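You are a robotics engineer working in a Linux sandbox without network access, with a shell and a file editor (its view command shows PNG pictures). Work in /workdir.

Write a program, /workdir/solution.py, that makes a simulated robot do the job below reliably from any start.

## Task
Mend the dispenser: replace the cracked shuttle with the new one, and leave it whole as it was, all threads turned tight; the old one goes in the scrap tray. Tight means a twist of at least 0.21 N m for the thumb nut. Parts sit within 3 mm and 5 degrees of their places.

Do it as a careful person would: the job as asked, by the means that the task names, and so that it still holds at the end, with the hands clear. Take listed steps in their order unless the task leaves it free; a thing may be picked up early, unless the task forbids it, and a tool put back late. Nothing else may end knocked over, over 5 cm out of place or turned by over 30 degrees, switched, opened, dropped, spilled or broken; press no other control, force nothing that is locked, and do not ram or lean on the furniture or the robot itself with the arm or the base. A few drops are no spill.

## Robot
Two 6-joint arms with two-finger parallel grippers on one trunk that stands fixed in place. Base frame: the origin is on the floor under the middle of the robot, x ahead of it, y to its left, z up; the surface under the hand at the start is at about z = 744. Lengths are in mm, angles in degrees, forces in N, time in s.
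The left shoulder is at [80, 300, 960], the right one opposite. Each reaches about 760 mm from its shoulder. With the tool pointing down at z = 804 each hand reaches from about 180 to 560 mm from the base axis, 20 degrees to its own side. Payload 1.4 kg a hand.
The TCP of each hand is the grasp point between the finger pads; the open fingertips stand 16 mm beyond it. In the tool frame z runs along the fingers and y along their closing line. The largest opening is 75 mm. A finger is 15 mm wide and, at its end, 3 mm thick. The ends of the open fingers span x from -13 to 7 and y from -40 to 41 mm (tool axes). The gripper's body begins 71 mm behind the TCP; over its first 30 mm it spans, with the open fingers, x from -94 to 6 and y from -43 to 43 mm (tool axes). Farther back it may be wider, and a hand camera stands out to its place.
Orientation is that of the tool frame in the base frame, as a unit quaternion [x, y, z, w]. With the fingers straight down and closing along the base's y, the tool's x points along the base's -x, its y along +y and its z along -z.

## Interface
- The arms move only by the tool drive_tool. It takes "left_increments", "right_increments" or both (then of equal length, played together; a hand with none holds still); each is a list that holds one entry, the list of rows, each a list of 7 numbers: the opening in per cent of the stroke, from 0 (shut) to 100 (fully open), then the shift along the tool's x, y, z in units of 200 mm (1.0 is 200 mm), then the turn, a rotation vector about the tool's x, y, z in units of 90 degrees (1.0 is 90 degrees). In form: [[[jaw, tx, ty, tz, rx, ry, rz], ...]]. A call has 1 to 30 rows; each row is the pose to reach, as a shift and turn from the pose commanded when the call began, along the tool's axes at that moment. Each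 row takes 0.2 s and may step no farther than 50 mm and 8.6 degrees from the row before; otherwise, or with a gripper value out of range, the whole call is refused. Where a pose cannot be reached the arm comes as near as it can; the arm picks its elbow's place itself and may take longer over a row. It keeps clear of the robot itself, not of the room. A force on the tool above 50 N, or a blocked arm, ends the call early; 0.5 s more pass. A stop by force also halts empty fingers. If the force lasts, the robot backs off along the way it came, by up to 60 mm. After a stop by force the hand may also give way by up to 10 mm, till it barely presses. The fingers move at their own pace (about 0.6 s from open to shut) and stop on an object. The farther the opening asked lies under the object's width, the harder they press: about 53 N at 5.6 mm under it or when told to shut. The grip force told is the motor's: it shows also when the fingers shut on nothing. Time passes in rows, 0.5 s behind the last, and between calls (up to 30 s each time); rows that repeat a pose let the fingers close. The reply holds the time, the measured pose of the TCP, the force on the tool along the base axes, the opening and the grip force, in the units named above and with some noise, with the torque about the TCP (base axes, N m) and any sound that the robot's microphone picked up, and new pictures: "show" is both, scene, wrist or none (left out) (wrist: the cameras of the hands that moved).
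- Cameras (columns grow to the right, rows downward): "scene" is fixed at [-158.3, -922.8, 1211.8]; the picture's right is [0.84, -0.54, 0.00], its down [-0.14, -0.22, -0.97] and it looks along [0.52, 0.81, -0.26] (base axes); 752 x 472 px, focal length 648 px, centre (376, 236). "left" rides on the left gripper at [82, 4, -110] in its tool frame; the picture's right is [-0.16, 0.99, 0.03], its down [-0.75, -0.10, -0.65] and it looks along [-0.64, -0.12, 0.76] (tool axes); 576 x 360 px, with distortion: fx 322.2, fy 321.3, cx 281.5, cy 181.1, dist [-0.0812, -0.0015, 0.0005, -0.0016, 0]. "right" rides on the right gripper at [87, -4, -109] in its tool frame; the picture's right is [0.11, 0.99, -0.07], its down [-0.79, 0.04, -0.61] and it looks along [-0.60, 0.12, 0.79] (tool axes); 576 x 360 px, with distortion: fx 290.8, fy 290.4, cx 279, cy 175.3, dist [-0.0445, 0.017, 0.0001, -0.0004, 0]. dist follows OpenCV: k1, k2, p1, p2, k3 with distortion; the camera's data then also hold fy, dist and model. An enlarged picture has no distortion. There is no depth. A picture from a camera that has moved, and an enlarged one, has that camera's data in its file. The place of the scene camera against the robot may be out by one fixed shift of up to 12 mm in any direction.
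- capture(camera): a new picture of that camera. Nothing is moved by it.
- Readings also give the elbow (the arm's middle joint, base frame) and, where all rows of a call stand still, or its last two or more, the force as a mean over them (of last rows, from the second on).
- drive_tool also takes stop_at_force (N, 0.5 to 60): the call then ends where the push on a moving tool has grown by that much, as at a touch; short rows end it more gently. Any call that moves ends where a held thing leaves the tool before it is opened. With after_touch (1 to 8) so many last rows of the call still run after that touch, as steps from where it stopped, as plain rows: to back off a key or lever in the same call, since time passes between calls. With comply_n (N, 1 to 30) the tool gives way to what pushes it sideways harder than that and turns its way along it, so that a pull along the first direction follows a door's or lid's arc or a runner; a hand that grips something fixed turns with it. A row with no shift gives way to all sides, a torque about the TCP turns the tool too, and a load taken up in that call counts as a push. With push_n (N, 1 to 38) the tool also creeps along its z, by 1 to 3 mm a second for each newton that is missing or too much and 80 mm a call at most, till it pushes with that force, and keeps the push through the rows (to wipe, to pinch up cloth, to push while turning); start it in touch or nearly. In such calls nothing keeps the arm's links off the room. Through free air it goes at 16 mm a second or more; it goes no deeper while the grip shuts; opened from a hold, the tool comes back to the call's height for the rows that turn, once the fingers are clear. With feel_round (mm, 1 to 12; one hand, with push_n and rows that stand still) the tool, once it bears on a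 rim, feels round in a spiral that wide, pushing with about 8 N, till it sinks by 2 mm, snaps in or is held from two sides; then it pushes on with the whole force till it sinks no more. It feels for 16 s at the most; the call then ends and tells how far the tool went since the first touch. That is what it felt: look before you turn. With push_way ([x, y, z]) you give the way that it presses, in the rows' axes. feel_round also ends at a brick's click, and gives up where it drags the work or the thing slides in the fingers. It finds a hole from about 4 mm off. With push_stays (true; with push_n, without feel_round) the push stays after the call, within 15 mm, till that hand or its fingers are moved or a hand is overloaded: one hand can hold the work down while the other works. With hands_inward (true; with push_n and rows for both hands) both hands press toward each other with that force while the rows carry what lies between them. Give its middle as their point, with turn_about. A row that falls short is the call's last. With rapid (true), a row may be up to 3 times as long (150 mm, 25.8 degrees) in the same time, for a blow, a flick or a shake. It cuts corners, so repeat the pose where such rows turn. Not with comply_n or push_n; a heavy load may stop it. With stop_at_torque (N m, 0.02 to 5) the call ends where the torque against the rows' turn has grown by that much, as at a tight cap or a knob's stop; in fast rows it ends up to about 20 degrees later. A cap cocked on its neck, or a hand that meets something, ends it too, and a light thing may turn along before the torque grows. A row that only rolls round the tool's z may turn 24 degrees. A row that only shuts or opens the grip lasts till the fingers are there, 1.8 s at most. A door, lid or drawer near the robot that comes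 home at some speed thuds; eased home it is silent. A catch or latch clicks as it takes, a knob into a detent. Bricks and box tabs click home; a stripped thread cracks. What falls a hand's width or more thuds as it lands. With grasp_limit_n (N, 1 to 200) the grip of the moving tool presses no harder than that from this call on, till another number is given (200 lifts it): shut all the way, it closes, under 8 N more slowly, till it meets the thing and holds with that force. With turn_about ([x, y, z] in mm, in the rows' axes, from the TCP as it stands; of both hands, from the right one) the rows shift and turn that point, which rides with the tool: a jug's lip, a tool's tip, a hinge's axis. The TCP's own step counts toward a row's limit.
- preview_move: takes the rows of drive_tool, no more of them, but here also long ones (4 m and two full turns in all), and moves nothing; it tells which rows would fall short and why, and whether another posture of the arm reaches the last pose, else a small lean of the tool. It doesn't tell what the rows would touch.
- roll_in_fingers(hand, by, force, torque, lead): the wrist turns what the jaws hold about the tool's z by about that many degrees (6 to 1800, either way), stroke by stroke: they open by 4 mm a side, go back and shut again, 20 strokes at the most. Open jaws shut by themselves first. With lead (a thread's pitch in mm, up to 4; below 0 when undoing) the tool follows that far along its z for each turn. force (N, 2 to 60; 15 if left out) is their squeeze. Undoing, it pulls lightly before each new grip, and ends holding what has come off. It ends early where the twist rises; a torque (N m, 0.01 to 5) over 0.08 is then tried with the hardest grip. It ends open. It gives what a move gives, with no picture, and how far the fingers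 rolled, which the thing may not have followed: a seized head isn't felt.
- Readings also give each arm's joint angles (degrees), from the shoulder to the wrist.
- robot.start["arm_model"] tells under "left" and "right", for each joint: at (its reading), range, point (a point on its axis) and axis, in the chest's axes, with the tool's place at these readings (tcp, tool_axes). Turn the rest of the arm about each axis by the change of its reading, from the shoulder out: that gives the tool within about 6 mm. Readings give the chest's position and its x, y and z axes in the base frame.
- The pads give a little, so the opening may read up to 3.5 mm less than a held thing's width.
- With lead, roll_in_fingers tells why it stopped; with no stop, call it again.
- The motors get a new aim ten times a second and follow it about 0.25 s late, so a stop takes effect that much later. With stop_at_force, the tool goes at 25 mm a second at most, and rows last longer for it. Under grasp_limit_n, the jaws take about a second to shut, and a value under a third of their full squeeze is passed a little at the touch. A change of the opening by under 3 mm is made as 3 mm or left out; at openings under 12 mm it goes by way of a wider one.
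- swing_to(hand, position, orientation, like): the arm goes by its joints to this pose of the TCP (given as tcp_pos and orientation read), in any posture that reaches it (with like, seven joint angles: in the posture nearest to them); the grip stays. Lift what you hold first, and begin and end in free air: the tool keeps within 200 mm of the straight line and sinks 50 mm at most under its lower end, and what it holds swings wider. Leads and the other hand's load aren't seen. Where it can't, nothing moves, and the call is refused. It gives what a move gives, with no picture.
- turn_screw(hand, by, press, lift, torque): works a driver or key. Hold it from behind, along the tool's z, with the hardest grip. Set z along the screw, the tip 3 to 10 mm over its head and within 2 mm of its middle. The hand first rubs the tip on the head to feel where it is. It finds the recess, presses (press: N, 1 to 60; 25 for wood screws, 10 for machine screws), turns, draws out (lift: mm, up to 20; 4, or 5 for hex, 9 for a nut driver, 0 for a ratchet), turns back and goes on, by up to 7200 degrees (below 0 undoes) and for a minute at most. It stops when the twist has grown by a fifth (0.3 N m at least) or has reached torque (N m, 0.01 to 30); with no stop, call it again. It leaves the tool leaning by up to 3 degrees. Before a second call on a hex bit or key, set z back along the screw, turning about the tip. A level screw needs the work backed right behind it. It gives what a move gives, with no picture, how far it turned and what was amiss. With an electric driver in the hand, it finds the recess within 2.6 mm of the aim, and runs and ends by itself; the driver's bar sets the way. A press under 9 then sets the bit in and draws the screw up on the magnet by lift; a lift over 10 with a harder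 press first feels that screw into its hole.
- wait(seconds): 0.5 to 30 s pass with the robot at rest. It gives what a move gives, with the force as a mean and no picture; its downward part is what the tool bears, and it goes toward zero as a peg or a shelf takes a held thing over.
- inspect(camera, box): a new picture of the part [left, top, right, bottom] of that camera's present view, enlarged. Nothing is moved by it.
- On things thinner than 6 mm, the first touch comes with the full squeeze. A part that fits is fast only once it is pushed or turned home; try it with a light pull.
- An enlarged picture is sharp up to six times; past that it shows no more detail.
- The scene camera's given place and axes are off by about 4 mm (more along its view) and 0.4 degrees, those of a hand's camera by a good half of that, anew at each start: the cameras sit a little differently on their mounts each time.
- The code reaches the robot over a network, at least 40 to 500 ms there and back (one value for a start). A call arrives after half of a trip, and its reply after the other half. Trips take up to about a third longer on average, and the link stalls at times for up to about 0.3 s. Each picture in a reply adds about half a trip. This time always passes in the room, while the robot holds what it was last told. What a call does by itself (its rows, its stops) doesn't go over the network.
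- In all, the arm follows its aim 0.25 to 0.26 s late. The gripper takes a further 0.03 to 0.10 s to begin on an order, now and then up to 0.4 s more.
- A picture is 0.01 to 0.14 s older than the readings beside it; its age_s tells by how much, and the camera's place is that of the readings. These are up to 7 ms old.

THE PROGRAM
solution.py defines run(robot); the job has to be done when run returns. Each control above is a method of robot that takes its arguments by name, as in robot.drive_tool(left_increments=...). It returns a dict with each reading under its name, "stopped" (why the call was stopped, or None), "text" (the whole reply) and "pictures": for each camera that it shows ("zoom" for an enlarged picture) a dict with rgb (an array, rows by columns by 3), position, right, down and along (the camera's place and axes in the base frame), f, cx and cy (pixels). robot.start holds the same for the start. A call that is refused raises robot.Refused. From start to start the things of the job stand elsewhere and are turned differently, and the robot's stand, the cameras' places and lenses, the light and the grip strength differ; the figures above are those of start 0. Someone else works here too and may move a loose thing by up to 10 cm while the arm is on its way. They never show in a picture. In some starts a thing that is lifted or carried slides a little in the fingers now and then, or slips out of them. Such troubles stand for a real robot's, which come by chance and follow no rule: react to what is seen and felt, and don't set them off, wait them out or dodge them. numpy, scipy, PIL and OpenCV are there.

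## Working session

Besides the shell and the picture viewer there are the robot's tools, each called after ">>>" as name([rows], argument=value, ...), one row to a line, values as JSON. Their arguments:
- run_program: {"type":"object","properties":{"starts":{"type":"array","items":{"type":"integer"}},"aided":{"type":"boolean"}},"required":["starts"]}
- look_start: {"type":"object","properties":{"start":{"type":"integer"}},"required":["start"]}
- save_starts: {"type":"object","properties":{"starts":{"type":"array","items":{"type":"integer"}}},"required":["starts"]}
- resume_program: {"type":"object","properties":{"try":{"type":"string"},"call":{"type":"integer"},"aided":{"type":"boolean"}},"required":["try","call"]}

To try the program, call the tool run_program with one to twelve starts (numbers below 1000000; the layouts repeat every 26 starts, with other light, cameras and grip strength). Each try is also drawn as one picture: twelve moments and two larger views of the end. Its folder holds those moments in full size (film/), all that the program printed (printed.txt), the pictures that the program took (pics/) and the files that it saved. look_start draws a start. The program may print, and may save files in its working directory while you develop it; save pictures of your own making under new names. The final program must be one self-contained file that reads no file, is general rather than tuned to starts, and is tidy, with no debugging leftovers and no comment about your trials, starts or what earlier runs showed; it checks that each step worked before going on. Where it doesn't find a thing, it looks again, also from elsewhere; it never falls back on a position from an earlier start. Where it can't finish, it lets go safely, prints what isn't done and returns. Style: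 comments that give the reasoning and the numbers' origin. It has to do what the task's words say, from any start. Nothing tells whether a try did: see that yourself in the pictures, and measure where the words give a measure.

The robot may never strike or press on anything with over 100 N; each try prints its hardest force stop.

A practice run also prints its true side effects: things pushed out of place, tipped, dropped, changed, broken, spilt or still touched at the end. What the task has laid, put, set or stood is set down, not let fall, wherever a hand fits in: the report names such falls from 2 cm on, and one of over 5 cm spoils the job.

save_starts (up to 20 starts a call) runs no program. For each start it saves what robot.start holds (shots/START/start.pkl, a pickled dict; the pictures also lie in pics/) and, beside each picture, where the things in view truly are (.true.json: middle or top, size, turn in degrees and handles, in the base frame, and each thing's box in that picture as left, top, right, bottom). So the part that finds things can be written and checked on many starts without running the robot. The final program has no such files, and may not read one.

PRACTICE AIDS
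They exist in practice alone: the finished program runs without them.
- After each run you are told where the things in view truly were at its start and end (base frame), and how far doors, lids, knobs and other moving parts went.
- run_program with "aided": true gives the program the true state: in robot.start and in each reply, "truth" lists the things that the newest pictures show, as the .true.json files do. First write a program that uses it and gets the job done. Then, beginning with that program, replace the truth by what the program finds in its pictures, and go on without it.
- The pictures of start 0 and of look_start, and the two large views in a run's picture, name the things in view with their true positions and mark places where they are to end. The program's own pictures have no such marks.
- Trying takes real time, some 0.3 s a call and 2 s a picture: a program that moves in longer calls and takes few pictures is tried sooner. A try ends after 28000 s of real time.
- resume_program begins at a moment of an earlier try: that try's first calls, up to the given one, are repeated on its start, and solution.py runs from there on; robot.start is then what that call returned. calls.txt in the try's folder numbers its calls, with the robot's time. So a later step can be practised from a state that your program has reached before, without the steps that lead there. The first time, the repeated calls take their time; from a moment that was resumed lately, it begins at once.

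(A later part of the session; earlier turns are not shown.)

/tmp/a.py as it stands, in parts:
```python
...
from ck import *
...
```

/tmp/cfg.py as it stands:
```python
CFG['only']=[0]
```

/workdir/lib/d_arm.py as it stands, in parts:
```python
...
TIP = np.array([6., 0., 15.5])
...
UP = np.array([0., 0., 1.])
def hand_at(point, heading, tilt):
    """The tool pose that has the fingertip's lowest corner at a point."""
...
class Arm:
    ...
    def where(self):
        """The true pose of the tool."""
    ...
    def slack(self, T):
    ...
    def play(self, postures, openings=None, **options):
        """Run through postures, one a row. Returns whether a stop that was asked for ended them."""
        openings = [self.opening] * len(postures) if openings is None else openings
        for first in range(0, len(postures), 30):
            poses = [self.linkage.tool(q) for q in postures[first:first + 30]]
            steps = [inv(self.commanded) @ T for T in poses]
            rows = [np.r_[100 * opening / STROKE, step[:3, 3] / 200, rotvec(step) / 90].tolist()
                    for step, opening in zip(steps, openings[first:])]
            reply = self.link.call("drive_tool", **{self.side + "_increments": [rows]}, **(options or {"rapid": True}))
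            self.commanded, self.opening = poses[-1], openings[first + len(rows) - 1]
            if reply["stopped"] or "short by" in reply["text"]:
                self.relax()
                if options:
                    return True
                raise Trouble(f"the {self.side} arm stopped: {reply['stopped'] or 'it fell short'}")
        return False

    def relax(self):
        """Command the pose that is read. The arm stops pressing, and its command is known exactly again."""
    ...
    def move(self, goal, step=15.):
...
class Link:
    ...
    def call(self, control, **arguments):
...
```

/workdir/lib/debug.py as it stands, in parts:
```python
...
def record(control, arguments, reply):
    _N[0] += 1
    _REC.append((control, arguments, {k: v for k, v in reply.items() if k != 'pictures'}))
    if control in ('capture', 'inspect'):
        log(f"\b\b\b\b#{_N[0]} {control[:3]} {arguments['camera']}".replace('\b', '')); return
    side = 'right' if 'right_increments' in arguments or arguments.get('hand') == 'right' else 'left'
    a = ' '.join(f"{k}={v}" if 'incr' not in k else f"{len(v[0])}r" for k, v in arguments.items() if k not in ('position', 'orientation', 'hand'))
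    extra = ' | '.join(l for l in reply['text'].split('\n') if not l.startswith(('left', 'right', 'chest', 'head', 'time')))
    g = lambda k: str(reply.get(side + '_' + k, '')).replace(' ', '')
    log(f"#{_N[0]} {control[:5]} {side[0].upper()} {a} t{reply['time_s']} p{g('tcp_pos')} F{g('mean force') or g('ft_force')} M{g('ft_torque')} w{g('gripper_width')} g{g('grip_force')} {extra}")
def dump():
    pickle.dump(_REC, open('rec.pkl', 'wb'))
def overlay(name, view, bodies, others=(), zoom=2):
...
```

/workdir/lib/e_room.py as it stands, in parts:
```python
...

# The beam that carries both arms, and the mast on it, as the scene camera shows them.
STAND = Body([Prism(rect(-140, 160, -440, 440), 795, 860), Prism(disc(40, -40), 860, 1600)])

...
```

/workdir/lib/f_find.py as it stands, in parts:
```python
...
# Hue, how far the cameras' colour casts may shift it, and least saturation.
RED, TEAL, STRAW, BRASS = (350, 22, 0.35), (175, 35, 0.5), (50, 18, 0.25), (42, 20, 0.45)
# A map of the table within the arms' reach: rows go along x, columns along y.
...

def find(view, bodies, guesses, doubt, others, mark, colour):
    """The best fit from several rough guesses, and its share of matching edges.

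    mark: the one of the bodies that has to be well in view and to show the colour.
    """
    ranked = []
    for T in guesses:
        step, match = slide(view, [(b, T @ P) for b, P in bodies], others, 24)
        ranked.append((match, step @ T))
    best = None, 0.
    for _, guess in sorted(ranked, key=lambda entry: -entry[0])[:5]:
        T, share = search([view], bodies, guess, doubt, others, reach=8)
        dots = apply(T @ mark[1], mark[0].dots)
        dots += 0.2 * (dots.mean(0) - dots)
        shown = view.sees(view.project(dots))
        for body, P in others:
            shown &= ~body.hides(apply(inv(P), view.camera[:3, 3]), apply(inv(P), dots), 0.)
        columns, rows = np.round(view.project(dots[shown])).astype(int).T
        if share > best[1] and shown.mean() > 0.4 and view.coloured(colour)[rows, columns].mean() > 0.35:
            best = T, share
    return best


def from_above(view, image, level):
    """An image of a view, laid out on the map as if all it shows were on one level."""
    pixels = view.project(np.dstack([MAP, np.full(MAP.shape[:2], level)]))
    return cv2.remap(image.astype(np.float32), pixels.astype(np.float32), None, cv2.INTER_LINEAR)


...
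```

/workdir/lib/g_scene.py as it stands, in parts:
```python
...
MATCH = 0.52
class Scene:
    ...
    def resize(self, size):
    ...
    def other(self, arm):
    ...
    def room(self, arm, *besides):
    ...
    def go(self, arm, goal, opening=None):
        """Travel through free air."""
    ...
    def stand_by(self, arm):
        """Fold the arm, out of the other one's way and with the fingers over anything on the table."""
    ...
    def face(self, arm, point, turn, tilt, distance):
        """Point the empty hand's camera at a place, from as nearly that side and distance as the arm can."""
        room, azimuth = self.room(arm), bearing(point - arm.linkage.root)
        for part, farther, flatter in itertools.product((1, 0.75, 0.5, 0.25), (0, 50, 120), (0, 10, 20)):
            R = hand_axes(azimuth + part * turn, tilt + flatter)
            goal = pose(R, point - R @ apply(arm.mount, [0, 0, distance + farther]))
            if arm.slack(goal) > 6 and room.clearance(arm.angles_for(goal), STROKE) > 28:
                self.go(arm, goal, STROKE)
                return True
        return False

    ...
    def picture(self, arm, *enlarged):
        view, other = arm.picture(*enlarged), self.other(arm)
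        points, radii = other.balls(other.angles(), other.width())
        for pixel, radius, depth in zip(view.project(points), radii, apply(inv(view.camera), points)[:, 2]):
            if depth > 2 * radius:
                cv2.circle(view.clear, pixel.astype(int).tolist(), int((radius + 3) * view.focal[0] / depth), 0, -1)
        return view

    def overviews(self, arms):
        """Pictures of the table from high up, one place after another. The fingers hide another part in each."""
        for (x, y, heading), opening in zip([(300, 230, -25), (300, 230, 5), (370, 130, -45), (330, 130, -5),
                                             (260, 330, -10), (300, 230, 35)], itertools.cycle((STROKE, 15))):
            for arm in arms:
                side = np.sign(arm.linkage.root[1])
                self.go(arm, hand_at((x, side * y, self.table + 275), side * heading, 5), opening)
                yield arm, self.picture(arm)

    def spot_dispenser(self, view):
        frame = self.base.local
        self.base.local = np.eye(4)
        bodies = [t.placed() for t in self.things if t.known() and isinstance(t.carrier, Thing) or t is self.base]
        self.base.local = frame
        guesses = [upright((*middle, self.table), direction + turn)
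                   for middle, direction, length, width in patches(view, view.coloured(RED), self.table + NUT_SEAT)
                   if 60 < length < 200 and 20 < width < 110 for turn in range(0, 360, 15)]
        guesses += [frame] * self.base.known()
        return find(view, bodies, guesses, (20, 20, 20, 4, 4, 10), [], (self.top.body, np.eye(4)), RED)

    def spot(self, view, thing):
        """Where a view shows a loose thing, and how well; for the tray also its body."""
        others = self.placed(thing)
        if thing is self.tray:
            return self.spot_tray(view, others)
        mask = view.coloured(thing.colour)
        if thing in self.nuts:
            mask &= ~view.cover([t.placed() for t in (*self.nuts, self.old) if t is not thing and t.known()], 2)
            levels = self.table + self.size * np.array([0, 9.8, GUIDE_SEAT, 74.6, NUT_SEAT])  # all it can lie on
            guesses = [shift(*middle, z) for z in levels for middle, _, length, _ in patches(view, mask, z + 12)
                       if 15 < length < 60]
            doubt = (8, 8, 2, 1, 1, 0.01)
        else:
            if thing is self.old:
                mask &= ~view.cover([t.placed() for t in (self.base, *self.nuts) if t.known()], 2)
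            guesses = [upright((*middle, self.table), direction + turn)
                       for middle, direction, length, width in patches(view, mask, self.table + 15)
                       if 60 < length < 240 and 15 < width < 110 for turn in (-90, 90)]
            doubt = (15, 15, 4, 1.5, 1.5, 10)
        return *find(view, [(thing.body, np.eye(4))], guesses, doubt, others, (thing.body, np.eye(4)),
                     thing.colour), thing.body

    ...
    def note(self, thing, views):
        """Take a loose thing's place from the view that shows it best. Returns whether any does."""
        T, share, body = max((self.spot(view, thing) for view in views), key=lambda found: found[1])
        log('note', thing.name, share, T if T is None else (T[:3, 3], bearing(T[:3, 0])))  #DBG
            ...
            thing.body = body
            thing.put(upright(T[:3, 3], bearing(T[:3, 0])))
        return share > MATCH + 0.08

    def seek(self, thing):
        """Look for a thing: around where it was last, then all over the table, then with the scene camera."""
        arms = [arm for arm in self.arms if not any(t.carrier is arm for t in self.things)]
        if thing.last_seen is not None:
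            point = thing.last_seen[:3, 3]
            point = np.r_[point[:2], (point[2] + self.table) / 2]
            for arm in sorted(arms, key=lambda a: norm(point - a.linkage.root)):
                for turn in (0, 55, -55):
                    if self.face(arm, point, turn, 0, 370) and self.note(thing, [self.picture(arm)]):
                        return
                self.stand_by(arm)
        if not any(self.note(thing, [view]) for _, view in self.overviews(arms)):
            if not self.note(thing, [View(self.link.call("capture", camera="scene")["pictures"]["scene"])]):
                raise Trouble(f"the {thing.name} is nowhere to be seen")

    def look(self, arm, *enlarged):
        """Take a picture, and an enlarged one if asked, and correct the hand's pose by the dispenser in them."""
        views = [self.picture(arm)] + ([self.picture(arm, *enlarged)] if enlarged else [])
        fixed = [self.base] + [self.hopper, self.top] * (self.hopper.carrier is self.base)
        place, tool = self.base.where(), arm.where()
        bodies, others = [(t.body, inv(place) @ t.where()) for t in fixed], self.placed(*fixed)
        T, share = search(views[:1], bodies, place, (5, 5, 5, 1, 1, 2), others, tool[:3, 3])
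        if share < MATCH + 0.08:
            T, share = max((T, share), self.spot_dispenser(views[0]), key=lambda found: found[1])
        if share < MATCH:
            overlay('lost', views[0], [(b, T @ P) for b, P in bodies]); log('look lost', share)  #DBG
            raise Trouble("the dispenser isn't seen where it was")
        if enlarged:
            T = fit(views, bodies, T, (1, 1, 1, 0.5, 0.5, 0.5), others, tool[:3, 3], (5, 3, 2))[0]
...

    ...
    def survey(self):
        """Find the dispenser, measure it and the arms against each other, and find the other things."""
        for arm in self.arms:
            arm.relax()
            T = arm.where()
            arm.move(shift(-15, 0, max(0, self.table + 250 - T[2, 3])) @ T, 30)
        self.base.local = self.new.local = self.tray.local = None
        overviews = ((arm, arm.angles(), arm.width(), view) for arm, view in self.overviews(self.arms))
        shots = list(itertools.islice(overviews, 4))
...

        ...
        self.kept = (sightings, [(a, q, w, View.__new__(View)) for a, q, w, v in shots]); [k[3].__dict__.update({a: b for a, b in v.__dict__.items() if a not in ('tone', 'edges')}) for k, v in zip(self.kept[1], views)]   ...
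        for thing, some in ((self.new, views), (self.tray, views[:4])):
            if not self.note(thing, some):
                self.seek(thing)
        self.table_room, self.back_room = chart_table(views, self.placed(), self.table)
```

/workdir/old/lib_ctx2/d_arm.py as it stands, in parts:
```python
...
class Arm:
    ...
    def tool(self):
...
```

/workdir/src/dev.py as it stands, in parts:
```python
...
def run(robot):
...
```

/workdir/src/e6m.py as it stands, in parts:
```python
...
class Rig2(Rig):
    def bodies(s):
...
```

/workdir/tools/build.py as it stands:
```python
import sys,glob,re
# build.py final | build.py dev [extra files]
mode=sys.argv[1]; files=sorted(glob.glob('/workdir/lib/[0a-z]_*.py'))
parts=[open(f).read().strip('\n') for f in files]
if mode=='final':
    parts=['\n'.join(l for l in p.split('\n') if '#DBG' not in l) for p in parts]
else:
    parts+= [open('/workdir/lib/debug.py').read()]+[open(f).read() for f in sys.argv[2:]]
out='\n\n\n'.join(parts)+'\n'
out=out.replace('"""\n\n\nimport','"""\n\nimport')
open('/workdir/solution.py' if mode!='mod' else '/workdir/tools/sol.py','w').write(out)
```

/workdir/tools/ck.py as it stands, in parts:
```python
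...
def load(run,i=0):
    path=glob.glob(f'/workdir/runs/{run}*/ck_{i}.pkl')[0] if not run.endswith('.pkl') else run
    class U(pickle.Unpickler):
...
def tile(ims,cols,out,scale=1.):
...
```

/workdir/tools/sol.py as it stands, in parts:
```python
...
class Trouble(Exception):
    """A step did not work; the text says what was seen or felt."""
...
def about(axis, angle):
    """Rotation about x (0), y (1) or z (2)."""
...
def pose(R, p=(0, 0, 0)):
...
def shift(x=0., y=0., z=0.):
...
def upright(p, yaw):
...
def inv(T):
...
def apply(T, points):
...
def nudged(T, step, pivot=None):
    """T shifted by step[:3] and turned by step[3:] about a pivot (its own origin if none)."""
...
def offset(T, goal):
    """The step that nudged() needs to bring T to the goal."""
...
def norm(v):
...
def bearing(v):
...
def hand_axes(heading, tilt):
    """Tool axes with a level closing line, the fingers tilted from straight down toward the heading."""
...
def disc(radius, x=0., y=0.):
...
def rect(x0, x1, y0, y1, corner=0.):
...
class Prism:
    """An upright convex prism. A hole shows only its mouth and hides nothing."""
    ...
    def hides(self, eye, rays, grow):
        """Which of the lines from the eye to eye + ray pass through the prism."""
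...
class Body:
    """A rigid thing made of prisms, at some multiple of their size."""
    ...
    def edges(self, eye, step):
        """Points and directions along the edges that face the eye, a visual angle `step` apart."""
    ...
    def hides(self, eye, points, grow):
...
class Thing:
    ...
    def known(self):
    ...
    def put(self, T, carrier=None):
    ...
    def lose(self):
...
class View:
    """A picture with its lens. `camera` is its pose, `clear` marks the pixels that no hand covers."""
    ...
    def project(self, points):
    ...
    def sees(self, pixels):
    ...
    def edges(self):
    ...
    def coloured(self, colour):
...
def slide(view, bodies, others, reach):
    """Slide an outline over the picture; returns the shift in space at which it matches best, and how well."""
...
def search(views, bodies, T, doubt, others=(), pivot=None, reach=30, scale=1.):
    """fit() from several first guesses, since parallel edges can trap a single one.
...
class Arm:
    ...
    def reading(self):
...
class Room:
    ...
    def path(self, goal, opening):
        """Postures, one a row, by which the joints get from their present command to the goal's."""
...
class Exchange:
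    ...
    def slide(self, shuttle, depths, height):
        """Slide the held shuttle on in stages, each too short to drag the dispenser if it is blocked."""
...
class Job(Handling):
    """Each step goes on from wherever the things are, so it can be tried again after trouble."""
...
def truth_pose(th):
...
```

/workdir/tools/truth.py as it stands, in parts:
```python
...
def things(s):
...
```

View /tmp/m.jpg

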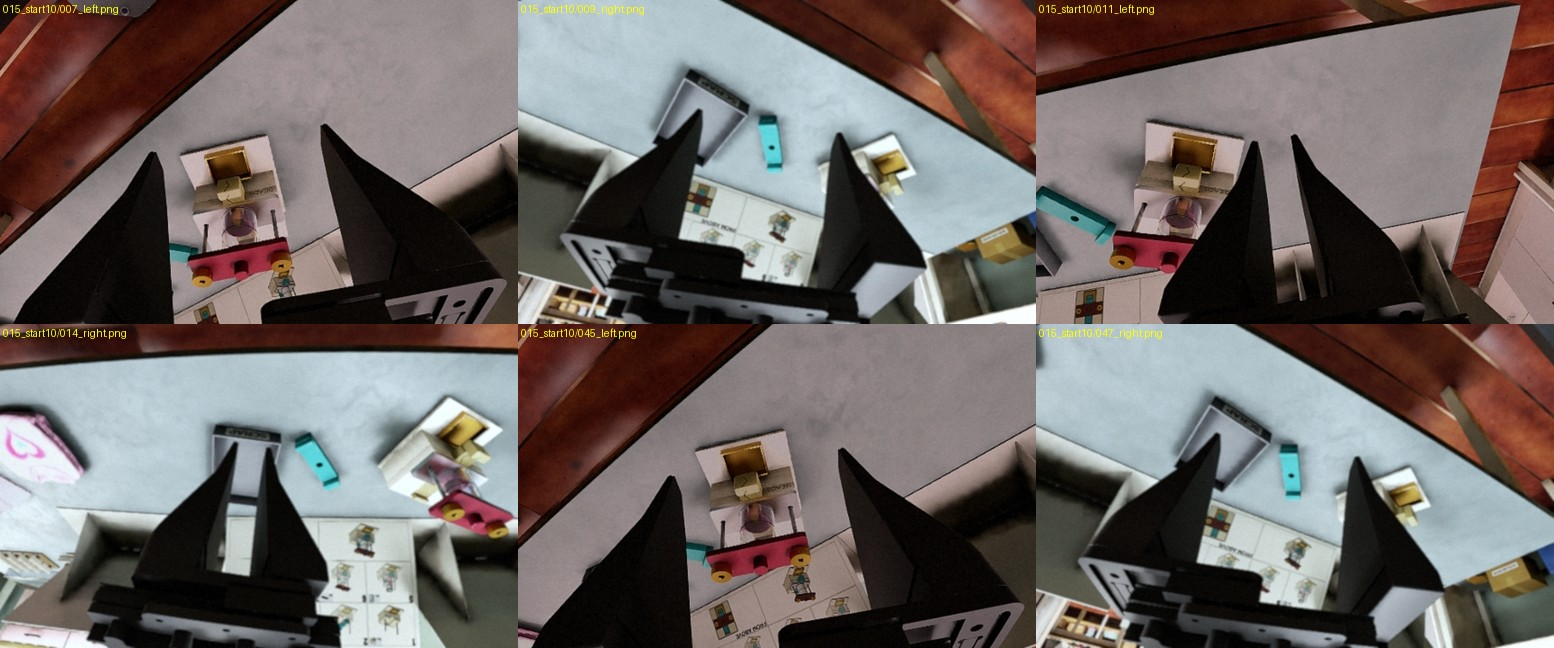

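```bash
cd /workdir && python3 - <<'EOF'
p='lib/g_scene.py'; s=open(p).read()
s=s.replace("""        for arm in self.arms:
            arm.relax()
            T = arm.where()
            arm.move(shift(-15, 0, max(0, self.table + 250 - T[2, 3])) @ T, 30)
""","""        for arm in self.arms:
            arm.relax()
            T = arm.where()
            if T[2, 3] < self.table + 240:
                arm.move(pose(T[:3, :3] @ about(1, -12), (*T[:2, 3], self.table + 250)), 30)
""")
s=s.replace("""                self.go(arm, hand_at((x, side * y, self.table + 275), side * heading, 5), opening)
""","""                goals = [hand_at((x, side * y, self.table + 275), side * heading, tilt) for tilt in (5, 12, 20, 30)]
                self.go(arm, max(goals, key=lambda goal: min(arm.slack(goal), 3)), opening)
""")
s=s.replace("""        room, azimuth = self.room(arm), bearing(point - arm.linkage.root)
        for part, farther, flatter in itertools.product((1, 0.75, 0.5, 0.25), (0, 50, 120), (0, 10, 20)):
            R = hand_axes(azimuth + part * turn, tilt + flatter)
            goal = pose(R, point - R @ apply(arm.mount, [0, 0, distance + farther]))
""","""        room, azimuth, eye = self.room(arm), bearing(point - arm.linkage.root), arm.mount[:3, 3]
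        for part, farther, flatter in itertools.product((1, 0.75, 0.5, 0.25), (0, 50, 120), (0, 10, 20, 30)):
            R = hand_axes(azimuth + part * turn, tilt + flatter)
            goal = pose(R, point - R @ (eye + (TIP - eye) * (distance + farther) / norm(TIP - eye)))
""")
s=s.replace('''"""Point the empty hand's camera at a place, from as nearly that side and distance as the arm can."""''','''"""Look between the open fingertips at a place, from as nearly that side and distance as the arm can."""''')
s=s.replace("""            thing.put(upright(T[:3, 3], bearing(T[:3, 0])))
        return share > MATCH + 0.08
""","""            thing.put(upright(T[:3, 3], bearing(T[:3, 0])))
        elif share > MATCH - 0.1:
            thing.last_seen = T
        return share > MATCH + 0.08
""")
old=s[s.index("    def seek(self, thing):"):s.index("    def look(self, arm")]
new='''    def seek(self, thing):
        """Look for a thing: where it was last, then all over the table, then with the scene camera."""
        arms = [arm for arm in self.arms if not any(t.carrier is arm for t in self.things)]

        def from_close_by():
            if thing.known():
                thing.lose()
            if thing.last_seen is None:
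                return False
            point, thing.last_seen = thing.last_seen[:3, 3] * [1, 1, 0.5] + self.table / 2 * UP, None
            for arm in sorted(arms, key=lambda a: norm(point - a.linkage.root)):
                self.stand_by(self.other(arm))
                for turn in (0, 55, -55):
                    if self.face(arm, point, turn, 0, 340) and self.note(thing, [self.picture(arm)]):
                        return True
            return False

        def scene_view():
            yield None, View(self.link.call("capture", camera="scene")["pictures"]["scene"])

        if not from_close_by():
            for _, view in itertools.chain(self.overviews(arms), scene_view()):
                self.note(thing, [view])
                if from_close_by():
                    return
            raise Trouble(f"the {thing.name} is nowhere to be seen")

'''
s=s.replace(old,new)
s=s.replace("""        for thing, some in ((self.new, views), (self.tray, views[:4])):
            if not self.note(thing, some):
                self.seek(thing)
""","""        if not self.note(self.new, views):
            self.seek(self.new)
        self.note(self.tray, views[:4])
        self.seek(self.tray)
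""")
s=s.replace("""        view, other = arm.picture(*enlarged), self.other(arm)
""","""        view, other = arm.picture(*enlarged), self.other(arm)
        keep_view(view)  #DBG
""")
open(p,'w').write(s)
p='lib/d_arm.py'; s=open(p).read()
s=s.replace("""            poses = [self.linkage.tool(q) for q in postures[first:first + 30]]
""","""            poses = [self.linkage.tool(np.clip(q, *(self.linkage.limits + [1, -1]).T)) for q in postures[first:][:30]]
""")
open(p,'w').write(s)
p='lib/debug.py'; s=open(p).read()
s=s.replace("""def dump():
    pickle.dump(_REC, open('rec.pkl', 'wb'))""","""_VIEWS = {}
def keep_view(view): _VIEWS[_N[0]] = view
def dump():
    pickle.dump(_REC, open('rec.pkl', 'wb'))
    pickle.dump({n: {a: (cv2.imencode('.png', b)[1] if a in ('rgb', 'clear') else b) for a, b in v.__dict__.items() if a not in ('tone', 'edges')} for n, v in _VIEWS.items()}, open('views.pkl', 'wb'))""")
s=s.replace("if not l.startswith(('left', 'right', 'chest', 'head', 'time')))","if not l.startswith(('left_', 'right_', 'chest', 'head', 'time')))")
open(p,'w').write(s)
open('tools/ck.py','a').write('''
def views_of(run):
    out={}
    for n,d in pickle.load(open(glob.glob(f'/workdir/runs/{run}*/views.pkl')[0] if not run.endswith('.pkl') else run,'rb')).items():
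        v=View.__new__(View); v.__dict__.update(d); v.rgb=cv2.imdecode(d['rgb'],-1); v.clear=cv2.imdecode(d['clear'],-1)
        v.tone=16*np.sqrt(cv2.GaussianBlur(v.rgb.astype(np.float32),(0,0),0.6)+10); out[n]=v
    return out
''')
EOF
sed -i "s#glob.glob(f'/workdir/runs/{run}\*/#glob.glob(f'/workdir/runs/{run}/#" tools/ck.py
python3 tools/build.py dev src/dev.py /tmp/cfg.py; python3 tools/build.py mod; df -h /workdir | tail -1; du -sh runs
```

```text
/dev/vda        252G  2.4G   79G   3% /
852M	runs
```

>>> run_program(starts=[5,10,12,13,14,15,16,17], aided=true)

```text
start 5: the program ran to its end; ended at 137 s after 114 calls; force stops 0; side effects: none; picture: runs/016_start5/film.png
truly, at the start (base frame, mm): dispenser base middle [486.0, 252.0, 826.0], turned -143.0 degrees; shuttle middle [437.0, -6.0, 764.0], turned 146.0 degrees; guide plate middle [489.0, 248.0, 815.0], turned -143.0 degrees; pink hopper cone middle [489.0, 248.0, 824.0], turned -143.0 degrees; hopper tube middle [489.0, 248.0, 852.0], turned -143.0 degrees; top plate middle [489.0, 248.0, 894.0], turned -143.0 degrees; thumb nut middle [526.0, 276.0, 899.0], turned -143.0 degrees; thumb nut middle [451.0, 220.0, 899.0], turned -143.0 degrees; cracked shuttle middle [490.0, 245.0, 810.0], turned -143.0 degrees; scrap tray middle [540.0, -163.0, 765.0], turned -73.0 degrees; folded pink t-shirt middle [534.0, -556.0, 780.0], turned -83.0 degrees; folded pink t-shirt middle [539.0, -563.0, 760.0], turned -85.0 degrees; spinner leaflet middle [744.0, 496.0, 883.0], turned 96.0 degrees
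truly, at the end (base frame, mm): dispenser base middle [486.0, 252.0, 826.0], turned -143.0 degrees; shuttle middle [437.0, -6.0, 764.0], turned 146.0 degrees; guide plate middle [489.0, 248.0, 815.0], turned -143.0 degrees; pink hopper cone middle [489.0, 248.0, 824.0], turned -143.0 degrees; hopper tube middle [489.0, 248.0, 852.0], turned -143.0 degrees; top plate middle [489.0, 248.0, 894.0], turned -143.0 degrees; thumb nut middle [526.0, 276.0, 899.0], turned -143.0 degrees; thumb nut middle [451.0, 220.0, 899.0], turned -143.0 degrees; cracked shuttle middle [490.0, 245.0, 810.0], turned -143.0 degrees; scrap tray top [540.0, -163.0, 754.0], turned -73.0 degrees; folded pink t-shirt middle [534.0, -556.0, 780.0], turned -83.0 degrees; folded pink t-shirt middle [539.0, -563.0, 760.0], turned -85.0 degrees; scrap tray middle [540.0, -163.0, 765.0], turned -73.0 degrees
Trouble in finding the things: the right camera doesn't show the dispenser well enough.
Trouble in finding the things: the right camera doesn't show the dispenser well enough.
Trouble in finding the things: the right camera doesn't show the dispenser well enough.
Trouble in finding the things: the right camera doesn't show the dispenser well enough.
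Trouble in finding the things: the right camera doesn't show the dispenser well enough.
Not done finding the things

start 10: the program ran to its end; ended at 69 s after 38 calls; force stops 0; side effects: none; picture: runs/016_start10/film.png
truly, at the start (base frame, mm): dispenser base middle [503.0, 87.0, 830.0], turned -113.0 degrees; shuttle middle [544.0, -119.0, 763.0], turned 125.0 degrees; guide plate middle [508.0, 85.0, 819.0], turned -113.0 degrees; pink hopper cone middle [508.0, 85.0, 828.0], turned -113.0 degrees; hopper tube middle [508.0, 85.0, 858.0], turned -113.0 degrees; top plate middle [508.0, 85.0, 903.0], turned -113.0 degrees; thumb nut middle [528.0, 131.0, 908.0], turned -113.0 degrees; thumb nut middle [489.0, 39.0, 908.0], turned -113.0 degrees; cracked shuttle middle [511.0, 84.0, 813.0], turned -113.0 degrees; scrap tray top [569.0, -261.0, 752.0], turned -97.0 degrees; scrap tray middle [569.0, -261.0, 764.0], turned -97.0 degrees; folded pink t-shirt middle [533.0, -680.0, 778.0], turned -86.0 degrees; spinner leaflet middle [808.0, 357.0, 887.0], turned 93.0 degrees; folded pink t-shirt middle [538.0, -688.0, 758.0], turned -89.0 degrees
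truly, at the end (base frame, mm): dispenser base middle [503.0, 87.0, 830.0], turned -113.0 degrees; shuttle middle [544.0, -119.0, 763.0], turned 125.0 degrees; guide plate middle [508.0, 85.0, 819.0], turned -113.0 degrees; pink hopper cone middle [508.0, 85.0, 828.0], turned -113.0 degrees; hopper tube middle [508.0, 85.0, 858.0], turned -113.0 degrees; top plate middle [508.0, 85.0, 903.0], turned -113.0 degrees; thumb nut middle [528.0, 131.0, 908.0], turned -113.0 degrees; thumb nut middle [489.0, 39.0, 908.0], turned -113.0 degrees; cracked shuttle middle [511.0, 84.0, 813.0], turned -113.0 degrees; scrap tray top [569.0, -261.0, 752.0], turned -97.0 degrees; scrap tray middle [569.0, -261.0, 764.0], turned -97.0 degrees
Done; size 0.995 real 79

start 12: the program ran to its end; ended at 211 s after 146 calls; force stops 0; side effects: none; picture: runs/016_start12/film.png
truly, at the start (base frame, mm): dispenser base middle [405.0, 291.0, 811.0], turned -101.0 degrees; shuttle middle [353.0, 110.0, 748.0], turned 133.0 degrees; guide plate middle [410.0, 290.0, 800.0], turned -101.0 degrees; pink hopper cone middle [410.0, 290.0, 809.0], turned -101.0 degrees; hopper tube middle [410.0, 290.0, 837.0], turned -101.0 degrees; top plate middle [410.0, 290.0, 880.0], turned -101.0 degrees; thumb nut middle [420.0, 336.0, 885.0], turned -101.0 degrees; thumb nut middle [401.0, 244.0, 885.0], turned -101.0 degrees; cracked shuttle middle [413.0, 289.0, 795.0], turned -101.0 degrees; scrap tray top [399.0, -139.0, 738.0], turned -106.0 degrees; scrap tray middle [399.0, -139.0, 750.0], turned -106.0 degrees; folded pink t-shirt middle [331.0, -562.0, 764.0], turned -91.0 degrees; folded pink t-shirt middle [335.0, -569.0, 744.0], turned -94.0 degrees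; kit leaflet middle [657.0, -464.0, 872.0], turned 94.0 degrees; dispenser leaflet middle [676.0, 8.0, 872.0], turned -92.0 degrees
truly, at the end (base frame, mm): dispenser base middle [405.0, 291.0, 811.0], turned -101.0 degrees; shuttle middle [353.0, 110.0, 748.0], turned 133.0 degrees; guide plate middle [410.0, 290.0, 800.0], turned -101.0 degrees; pink hopper cone middle [410.0, 290.0, 809.0], turned -101.0 degrees; hopper tube middle [410.0, 290.0, 837.0], turned -101.0 degrees; top plate middle [410.0, 290.0, 880.0], turned -101.0 degrees; thumb nut middle [420.0, 336.0, 885.0], turned -101.0 degrees; thumb nut middle [401.0, 244.0, 885.0], turned -101.0 degrees; cracked shuttle middle [413.0, 289.0, 795.0], turned -101.0 degrees; folded pink t-shirt middle [331.0, -562.0, 764.0], turned -91.0 degrees; folded pink t-shirt middle [335.0, -569.0, 744.0], turned -94.0 degrees; scrap tray middle [399.0, -139.0, 750.0], turned -106.0 degrees
Trouble in finding the things: the left arm stopped: it fell short.
Trouble in finding the things: the left arm stopped: it fell short.
Trouble in finding the things: the left arm stopped: it fell short.
Trouble in finding the things: the left arm stopped: it fell short.
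Trouble in finding the things: the left arm stopped: it fell short.
Not done finding the things

start 13: the program ran to its end; ended at 179 s after 104 calls; force stops 0; side effects: none; picture: runs/016_start13/film.png
truly, at the start (base frame, mm): dispenser base middle [465.0, 57.0, 833.0], turned -35.0 degrees; shuttle middle [626.0, -78.0, 765.0], turned 130.0 degrees; guide plate middle [468.0, 61.0, 821.0], turned -35.0 degrees; pink hopper cone middle [468.0, 61.0, 831.0], turned -35.0 degrees; hopper tube middle [468.0, 61.0, 861.0], turned -35.0 degrees; top plate middle [468.0, 61.0, 906.0], turned -35.0 degrees; thumb nut middle [426.0, 90.0, 912.0], turned -35.0 degrees; thumb nut middle [509.0, 33.0, 912.0], turned -35.0 degrees; cracked shuttle middle [469.0, 64.0, 816.0], turned -35.0 degrees; scrap tray top [712.0, -135.0, 754.0], turned -41.0 degrees; spinner leaflet middle [532.0, 503.0, 888.0], turned 130.0 degrees; scrap tray middle [712.0, -135.0, 764.0], turned -41.0 degrees; dispenser leaflet middle [812.0, 163.0, 888.0], turned -50.0 degrees
truly, at the end (base frame, mm): dispenser base middle [465.0, 57.0, 833.0], turned -35.0 degrees; shuttle middle [626.0, -78.0, 765.0], turned 130.0 degrees; guide plate middle [468.0, 61.0, 821.0], turned -35.0 degrees; pink hopper cone middle [468.0, 61.0, 831.0], turned -35.0 degrees; hopper tube middle [468.0, 61.0, 861.0], turned -35.0 degrees; top plate middle [468.0, 61.0, 906.0], turned -35.0 degrees; thumb nut middle [426.0, 90.0, 912.0], turned -35.0 degrees; thumb nut middle [509.0, 33.0, 912.0], turned -35.0 degrees; cracked shuttle middle [469.0, 64.0, 816.0], turned -35.0 degrees; scrap tray top [712.0, -135.0, 754.0], turned -41.0 degrees; spinner leaflet middle [532.0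, 503.0, 888.0], turned 130.0 degrees
Trouble in finding the things: the left camera doesn't show the dispenser well enough.
Trouble in finding the things: the left camera doesn't show the dispenser well enough.
Done; size 1.015 real 170

start 14: the program ran to its end; ended at 65 s after 38 calls; force stops 0; side effects: none; picture: runs/016_start14/film.png
truly, at the start (base frame, mm): dispenser base middle [457.0, 240.0, 825.0], turned -174.0 degrees; shuttle middle [416.0, 52.0, 757.0], turned 97.0 degrees; guide plate middle [458.0, 234.0, 814.0], turned -174.0 degrees; pink hopper cone middle [458.0, 234.0, 823.0], turned -174.0 degrees; hopper tube middle [458.0, 234.0, 853.0], turned -174.0 degrees; top plate middle [458.0, 234.0, 899.0], turned -174.0 degrees; thumb nut middle [509.0, 240.0, 905.0], turned -174.0 degrees; thumb nut middle [407.0, 228.0, 905.0], turned -174.0 degrees; cracked shuttle middle [458.0, 231.0, 808.0], turned -174.0 degrees; scrap tray top [458.0, -101.0, 745.0], turned -110.0 degrees; folded pink t-shirt middle [364.0, -532.0, 771.0], turned -94.0 degrees; folded pink t-shirt middle [367.0, -539.0, 751.0], turned -96.0 degrees; scrap tray middle [458.0, -101.0, 756.0], turned -110.0 degrees; kit leaflet middle [648.0, -426.0, 875.0], turned 130.0 degrees
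truly, at the end (base frame, mm): dispenser base middle [457.0, 240.0, 825.0], turned -174.0 degrees; shuttle middle [416.0, 52.0, 757.0], turned 97.0 degrees; guide plate middle [458.0, 234.0, 814.0], turned -174.0 degrees; pink hopper cone middle [458.0, 234.0, 823.0], turned -174.0 degrees; hopper tube middle [458.0, 234.0, 853.0], turned -174.0 degrees; top plate middle [458.0, 234.0, 899.0], turned -174.0 degrees; thumb nut middle [509.0, 240.0, 905.0], turned -174.0 degrees; thumb nut middle [407.0, 228.0, 905.0], turned -174.0 degrees; cracked shuttle middle [458.0, 231.0, 808.0], turned -174.0 degrees; scrap tray top [458.0, -101.0, 745.0], turned -110.0 degrees; folded pink t-shirt middle [364.0, -532.0, 771.0], turned -94.0 degrees; folded pink t-shirt middle [367.0, -539.0, 751.0], turned -96.0 degrees; scrap tray middle [458.0, -101.0, 756.0], turned -110.0 degrees; kit leaflet middle [648.0, -426.0, 875.0], turned 130.0 degrees
Done; size 1.017 real 74

start 15: the program ran to its end; ended at 75 s after 38 calls; force stops 0; side effects: none; picture: runs/016_start15/film.png
truly, at the start (base frame, mm): dispenser base middle [405.0, 115.0, 826.0], turned -54.0 degrees; shuttle middle [506.0, -22.0, 762.0], turned -46.0 degrees; guide plate middle [409.0, 119.0, 815.0], turned -54.0 degrees; pink hopper cone middle [409.0, 119.0, 824.0], turned -54.0 degrees; hopper tube middle [409.0, 119.0, 852.0], turned -54.0 degrees; top plate middle [409.0, 119.0, 895.0], turned -54.0 degrees; thumb nut middle [381.0, 157.0, 900.0], turned -54.0 degrees; thumb nut middle [437.0, 80.0, 900.0], turned -54.0 degrees; cracked shuttle middle [411.0, 120.0, 810.0], turned -54.0 degrees; scrap tray top [649.0, -70.0, 752.0], turned -53.0 degrees; spinner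 leaflet middle [425.0, 547.0, 886.0], turned 135.0 degrees; dispenser leaflet middle [732.0, 232.0, 886.0], turned -45.0 degrees; scrap tray middle [649.0, -70.0, 763.0], turned -53.0 degrees
truly, at the end (base frame, mm): dispenser base middle [405.0, 115.0, 826.0], turned -54.0 degrees; shuttle middle [506.0, -22.0, 762.0], turned -46.0 degrees; guide plate middle [409.0, 119.0, 815.0], turned -54.0 degrees; pink hopper cone middle [409.0, 119.0, 824.0], turned -54.0 degrees; hopper tube middle [409.0, 119.0, 852.0], turned -54.0 degrees; top plate middle [409.0, 119.0, 895.0], turned -54.0 degrees; thumb nut middle [381.0, 157.0, 900.0], turned -54.0 degrees; thumb nut middle [437.0, 80.0, 900.0], turned -54.0 degrees; cracked shuttle middle [411.0, 120.0, 810.0], turned -54.0 degrees; scrap tray top [649.0, -70.0, 752.0], turned -53.0 degrees; spinner leaflet middle [425.0, 547.0, 886.0], turned 135.0 degrees
Done; size 0.947 real 77

start 16: the program ran to its end; ended at 66 s after 38 calls; force stops 0; side effects: none; picture: runs/016_start16/film.png
truly, at the start (base frame, mm): dispenser base middle [522.0, 196.0, 818.0], turned -61.0 degrees; shuttle middle [469.0, -54.0, 751.0], turned 78.0 degrees; guide plate middle [527.0, 198.0, 807.0], turned -61.0 degrees; pink hopper cone middle [527.0, 198.0, 817.0], turned -61.0 degrees; hopper tube middle [527.0, 198.0, 846.0], turned -61.0 degrees; top plate middle [527.0, 198.0, 891.0], turned -61.0 degrees; thumb nut middle [502.0, 242.0, 897.0], turned -61.0 degrees; thumb nut middle [551.0, 154.0, 897.0], turned -61.0 degrees; cracked shuttle middle [529.0, 200.0, 801.0], turned -61.0 degrees; scrap tray top [532.0, -173.0, 740.0], turned -77.0 degrees; scrap tray middle [532.0, -173.0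, 751.0], turned -77.0 degrees; folded pink t-shirt middle [546.0, -582.0, 766.0], turned -83.0 degrees; folded pink t-shirt middle [551.0, -588.0, 746.0], turned -86.0 degrees; spinner leaflet middle [769.0, 468.0, 868.0], turned 96.0 degrees
truly, at the end (base frame, mm): dispenser base middle [522.0, 196.0, 818.0], turned -61.0 degrees; shuttle middle [469.0, -54.0, 751.0], turned 78.0 degrees; guide plate middle [527.0, 198.0, 807.0], turned -61.0 degrees; pink hopper cone middle [527.0, 198.0, 817.0], turned -61.0 degrees; hopper tube middle [527.0, 198.0, 846.0], turned -61.0 degrees; top plate middle [527.0, 198.0, 891.0], turned -61.0 degrees; thumb nut middle [502.0, 242.0, 897.0], turned -61.0 degrees; thumb nut middle [551.0, 154.0, 897.0], turned -61.0 degrees; cracked shuttle middle [529.0, 200.0, 801.0], turned -61.0 degrees; scrap tray top [532.0, -173.0, 740.0], turned -77.0 degrees; folded pink t-shirt middle [546.0, -582.0, 766.0], turned -83.0 degrees
Done; size 0.999 real 72

start 17: the program ran to its end; ended at 69 s after 38 calls; force stops 0; side effects: none; picture: runs/016_start17/film.png
truly, at the start (base frame, mm): dispenser base middle [434.0, 78.0, 824.0], turned -106.0 degrees; shuttle middle [532.0, -74.0, 752.0], turned -75.0 degrees; guide plate middle [440.0, 76.0, 812.0], turned -106.0 degrees; pink hopper cone middle [440.0, 76.0, 822.0], turned -106.0 degrees; hopper tube middle [440.0, 76.0, 853.0], turned -106.0 degrees; top plate middle [440.0, 76.0, 901.0], turned -106.0 degrees; thumb nut middle [454.0, 128.0, 907.0], turned -106.0 degrees; thumb nut middle [425.0, 25.0, 907.0], turned -106.0 degrees; cracked shuttle middle [443.0, 75.0, 805.0], turned -106.0 degrees; scrap tray top [642.0, -152.0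, 740.0], turned -51.0 degrees; spinner leaflet middle [402.0, 483.0, 872.0], turned 135.0 degrees; scrap tray middle [642.0, -152.0, 751.0], turned -51.0 degrees; dispenser leaflet middle [710.0, 169.0, 872.0], turned -45.0 degrees
truly, at the end (base frame, mm): dispenser base middle [434.0, 78.0, 824.0], turned -106.0 degrees; shuttle middle [532.0, -74.0, 752.0], turned -75.0 degrees; guide plate middle [440.0, 76.0, 812.0], turned -106.0 degrees; pink hopper cone middle [440.0, 76.0, 822.0], turned -106.0 degrees; hopper tube middle [440.0, 76.0, 853.0], turned -106.0 degrees; top plate middle [440.0, 76.0, 901.0], turned -106.0 degrees; thumb nut middle [454.0, 128.0, 907.0], turned -106.0 degrees; thumb nut middle [425.0, 25.0, 907.0], turned -106.0 degrees; cracked shuttle middle [443.0, 75.0, 805.0], turned -106.0 degrees; scrap tray top [642.0, -152.0, 740.0], turned -51.0 degrees; spinner leaflet middle [402.0, 483.0, 872.0], turned 135.0 degrees
Done; size 1.067 real 73
```

```bash
cd /workdir; for s in 5 13; do awk '/TROUBLE/{exit} /sight|calib|mount/' runs/016_start$s/log.txt | sed 's/  */ /g' | cut -c1-150; echo; done;  grep "short by" runs/016_start12/log.txt | sed 's/  */ /g' | cut -c1-330 | head -3; python3 /tmp/a.py 016; cat > /tmp/b.py <<'EOF'
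import sys; sys.path.insert(0,'/workdir/tools')
from ck import *
a=views_of('016_start5'); b=views_of('016_start13')
print(list(a)[:10],list(b)[:16])
tile([v.rgb[::-1,::-1] for v in list(a.values())[4:8]+list(b.values())[9:13]],4,'/tmp/m.jpg',0.7)
EOF
python3 /tmp/b.py
```

```text
 mount left [ 1.82 -0.55 -0.33] 0.87
 mount right [ 3.53 -0.15 -5.16] 0.89
 sight left 0.39
 sight right 0.0
 sight left 0.45
 sight right 0.0
 sight left 0.94
 calib [ 0. 0.13 0.56 1.78 1.19 -0.33 -0. 0. 0. 0. 0. -0. 489.4 238.46 739.41 -145.58] 954 worst 0.92
 sight right 0.37
 sight right 0.0
 sight right 0.0
 sight right 0.38
 sight right 0.0

 mount left [ 4.49 0.61 -4.81] 0.93
 mount right [-3.95 3.29 0.64] 0.89
 sight left 0.0
 sight right 0.0
 sight left 0.0
 sight right 0.89
 calib [ 0. 0. 0. 0. 0. 0. 0. 0.48 0.46 0.05 1.73 -0.12 467.85 59.23 745.54 -34.58] 1015 worst 0.69
 sight right 0.83
 calib [ 0. 0. 0. 0. 0. 0. -0. 0.45 -0.66 1.25 1.81 -0.07 473.7 66.52 741.55 -34.37] 1040 worst 0.84
 sight right 0.87
 calib [ 0. 0. 0. 0. 0. 0. 0. 1.4 -0.98 0.81 1.83 -0.23 471.75 62.79 745.59 -34.37] 1019 worst 1.34
 sight right 0.88
 calib [ 0. 0. 0. 0. 0. 0. 0. 0.76 0.44 0.33 1.87 -0.02 467.12 58.95 746.54 -34.56] 1009 worst 1.77
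 sight right 0.81
 calib [ 0. 0. 0. 0. 0. 0. 0. 0.62 0.56 0.36 1.89 -0.03 466.17 58.31 747. -34.54] 1007 worst 1.74
 sight right 0.87
 calib [ 0. 0. 0. 0. 0. 0. 0. 0.94 0.4 0.3 1.95 -0.03 467.19 58.5 745.67 -34.56] 1008 worst 1.82
 sight left 0.0
 sight left 0.85
 calib [ -0.72 0.52 0.88 0.91 -1.75 2.57 0.77 0.93 0.42 0.3 1.94 -0.06 462.23 63.91 745.73 -33.75] 1008 worst 1.82
 sight left 0.3
 sight left 0.82
 calib [ -0.07 0.27 1.5 0.98 -1.36 2.77 1.05 1.01 0.33 0.29 1.95 0.01 461.12 66.47 745.03 -33.56] 1010 worst 1.83
 sight left 0.0

 #28 drive L 5r rapid=True t41.2 p[271.9,316.1,918.5] F[3.7,2.1,3.0] M[-0.05,0.1,-0.1] w74.8 g0.1 left hand out of reach, approached as far as the arm can: row 5 (row 5: the arm would meet the robot's body; short by 13.0 mm and 6.0 degrees) | left joints allow a turn about the tool's z of: [120.0, 0.0]
 #57 drive L 5r rapid=True t83.0 p[270.1,315.9,921.5] F[0.6,0.9,1.1] M[-0.04,0.06,-0.05] w75.1 g0.0 left hand out of reach, approached as far as the arm can: row 5 (row 5: the arm would meet the robot's body; short by 14.0 mm and 7.0 degrees) | left joints allow a turn about the tool's z of: [110.0, 0.0]
 #86 drive L 5r rapid=True t125.3 p[271.7,315.1,919.5] F[1.7,1.5,1.9] M[0.0,0.03,-0.05] w75.1 g0.1 left hand out of reach, approached as far as the arm can: row 5 (row 5: the arm would meet the robot's body; short by 14.0 mm and 7.0 degrees) | left joints allow a turn about the tool's z of: [110.0, 0.0]
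10 k 1.0 -0.45 % n 12 base [-6.4 16.3 -0.8  1.9] sh [ 0.7 -2.7 -7.9] 0.5 tray [ -9.3 -16.4] [-8.4 -3.6 -1. ]
13 k 1.012 0.28 % n 9 base [-4.   2.7 -5.4  0.9] sh [ 6.3 -3.  -2.2] 0.0 tray [-9.9 -3.3] [-10.   0.  -1.]
14 k 1.02 -0.32 % n 12 base [-9.7  4.5 -0.9  1. ] sh [ 1.2 -2.4 -2.2] 0.3 tray [-14.5 -17.8] [-1.   2.  -0.5]
15 k 0.951 -0.36 % n 9 base [12.7 -5.4 -2.2 -0.6] sh [ 4.7 -1.1 -4.4] 0.2 tray [-3.7 -0.9] [-1.  -3.  -1.5]
16 k 1.007 -0.74 % n 10 base [-7.4 11.1 -0.6  1.6] sh [-6.9  0.5 -8.1] 0.5 tray [-5.6 -0.1] [ 0.  1. -3.]
17 k 1.07 -0.3 % n 10 base [-4.5 -0.3 -2.6  0.5] sh [ 3.1 -3.9 -4.5] 0.4 tray [-15.2  -9. ] [-4.6 -4.   0. ]
[6, 8, 10, 12, 14, 17, 19, 21, 23, 25] [6, 8, 10, 12, 15, 17, 19, 21, 23, 26, 28, 30, 32, 34, 39, 41]
```

View /tmp/m.jpg

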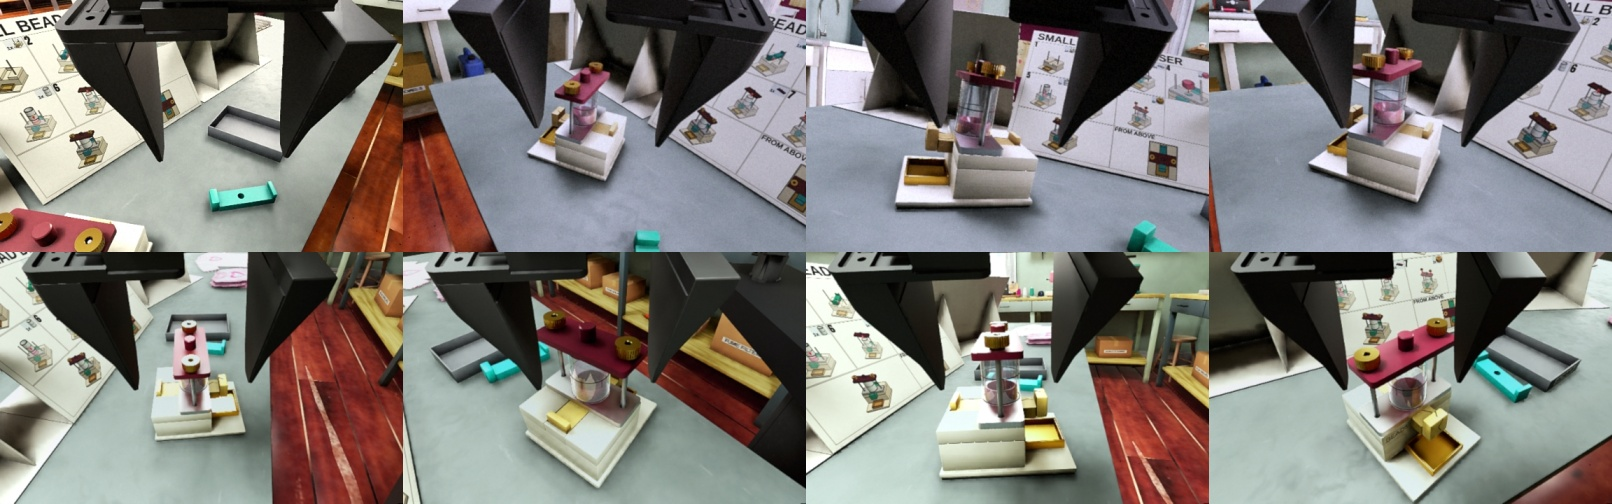

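```bash
cd /workdir && python3 - <<'EOF'
p='lib/f_find.py'; s=open(p).read()
old=s[s.index("def find(view"):s.index("def from_above")]
new='''def find(view, bodies, guesses, doubt, others, colour=None, reach=24):
    """The best fit from several rough guesses, and its share of matching edges.

    The first of the bodies has to be well in view, and to show the colour if one is given.
    """
    ranked = []
    for T in guesses:
        step, match = slide(view, [(b, T @ P) for b, P in bodies], others, reach)
        ranked.append((match, step @ T))
    best = None, 0.
    for _, guess in sorted(ranked, key=lambda entry: -entry[0])[:5]:
        T, share = search([view], bodies, guess, doubt, others, reach=8)
        dots = apply(T @ bodies[0][1], bodies[0][0].dots)
        dots += 0.2 * (dots.mean(0) - dots)
        shown = view.sees(view.project(dots))
        for body, P in others:
            shown &= ~body.hides(apply(inv(P), view.camera[:3, 3]), apply(inv(P), dots), 0.)
        columns, rows = np.round(view.project(dots[shown])).astype(int).T
        if share > best[1] and shown.mean() > 0.4 and (not colour or view.coloured(colour)[rows, columns].mean() > 0.3):
            best = T, share
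    return best


'''
s=s.replace(old,new).replace("(350, 22, 0.35)","(346, 28, 0.33)")
open(p,'w').write(s)
p='lib/g_scene.py'; s=open(p).read()
old=s[s.index("        guesses += [frame] * self.base.known()"):s.index("    def spot(self, view, thing):")]
new='''        if frame is not None:
            # The camera may be rolled by some degrees, and nearer or farther than it is read.
            middle = apply(frame, 80 * UP)
            ray = middle - view.camera[:3, 3]
            guesses += [nudged(frame, np.r_[farther * ray, roll * ray / norm(ray)], middle)
                        for farther in (-0.05, 0, 0.05) for roll in (-6, -3, 0, 3, 6)]
        return find(view, bodies, guesses, (20, 20, 20, 4, 4, 10), [], reach=50)

'''
s=s.replace(old,new)
open(p,'w').write(s)
p='lib/e_room.py'; s=open(p).read()
s=s.replace("""# The beam that carries both arms, and the mast on it, as the scene camera shows them.
STAND = Body([Prism(rect(-140, 160, -440, 440), 795, 860), Prism(disc(40, -40), 860, 1600)])""","""# The robot's beam, with the mast and the two shoulders on it, as the scene camera shows them.
STAND = Body([Prism(rect(-140, 160, -440, 440), 795, 860), Prism(disc(40, -40), 860, 1600)]
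             + [Prism(disc(52, 80, y), 860, 1020) for y in (-300, 300)])""")
open(p,'w').write(s)
EOF
python3 tools/build.py mod; cat > /tmp/b.py <<'EOF'
import sys,time; sys.path.insert(0,'/workdir/tools')
from ck import *
import truth
class F:
    def __init__(s,n): s.start=pickle.load(open(f'/workdir/shots/{n}/start.pkl','rb'))
for n in (5,13,12):
    a=views_of(f'016_start{n}'); j=Job(F(n)); T,k=truth_pose(truth.things(n)); j.resize(k*1.01)
    rec=pickle.load(open(f'/workdir/runs/016_start{n}/rec.pkl','rb'))
    out=[]; t=time.time()
    for c,v in list(a.items())[:14]:
        arm=j.arms[rec[c-1][1]['camera']=='right']; j.link.state=[r[2] for r in rec[:c] if 'left_tcp_pos' in r[2]][-1]
        v.camera=arm.reading()@arm.given_mount
        j.base.local=nudged(T,np.array([8,-10,4,0,0,2.])); S,sh=j.spot_dispenser(v)
        j.base.local=None; S2,sh2=j.spot_dispenser(v)
        out.append(f"{sh:.2f}/{sh2:.2f}"+('' if S is None or abs(offset(T,S)[5])<12 else '!'))
    print(n,out,time.time()-t)
EOF
python3 /tmp/b.py
```

```text
5 ['0.88/0.88', '0.00/0.00', '0.86/0.86', '0.00/0.28', '0.00/0.00', '0.82/0.82', '0.79/0.00', '0.80/0.00', '0.85/0.00', '0.77/0.00', '0.89/0.88', '0.00/0.00', '0.88/0.88', '0.00/0.27'] 14.456868171691895
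13 ['0.85/0.85', '0.31/0.36!', '0.87/0.37', '0.89/0.88', '0.82/0.82', '0.88/0.87', '0.88/0.00', '0.81/0.82', '0.87/0.87', '0.84/0.37', '0.85/0.28', '0.84/0.83', '0.82/0.82', '0.89/0.00'] 21.60333490371704
12 ['0.89/0.89', '0.89/0.88', '0.86/0.86', '0.00/0.00', '0.89/0.89', '0.84/0.83', '0.88/0.00', '0.85/0.00', '0.85/0.41', '0.86/0.86', '0.85/0.85', '0.91/0.90', '0.89/0.00', '0.84/0.84'] 19.18335485458374
```

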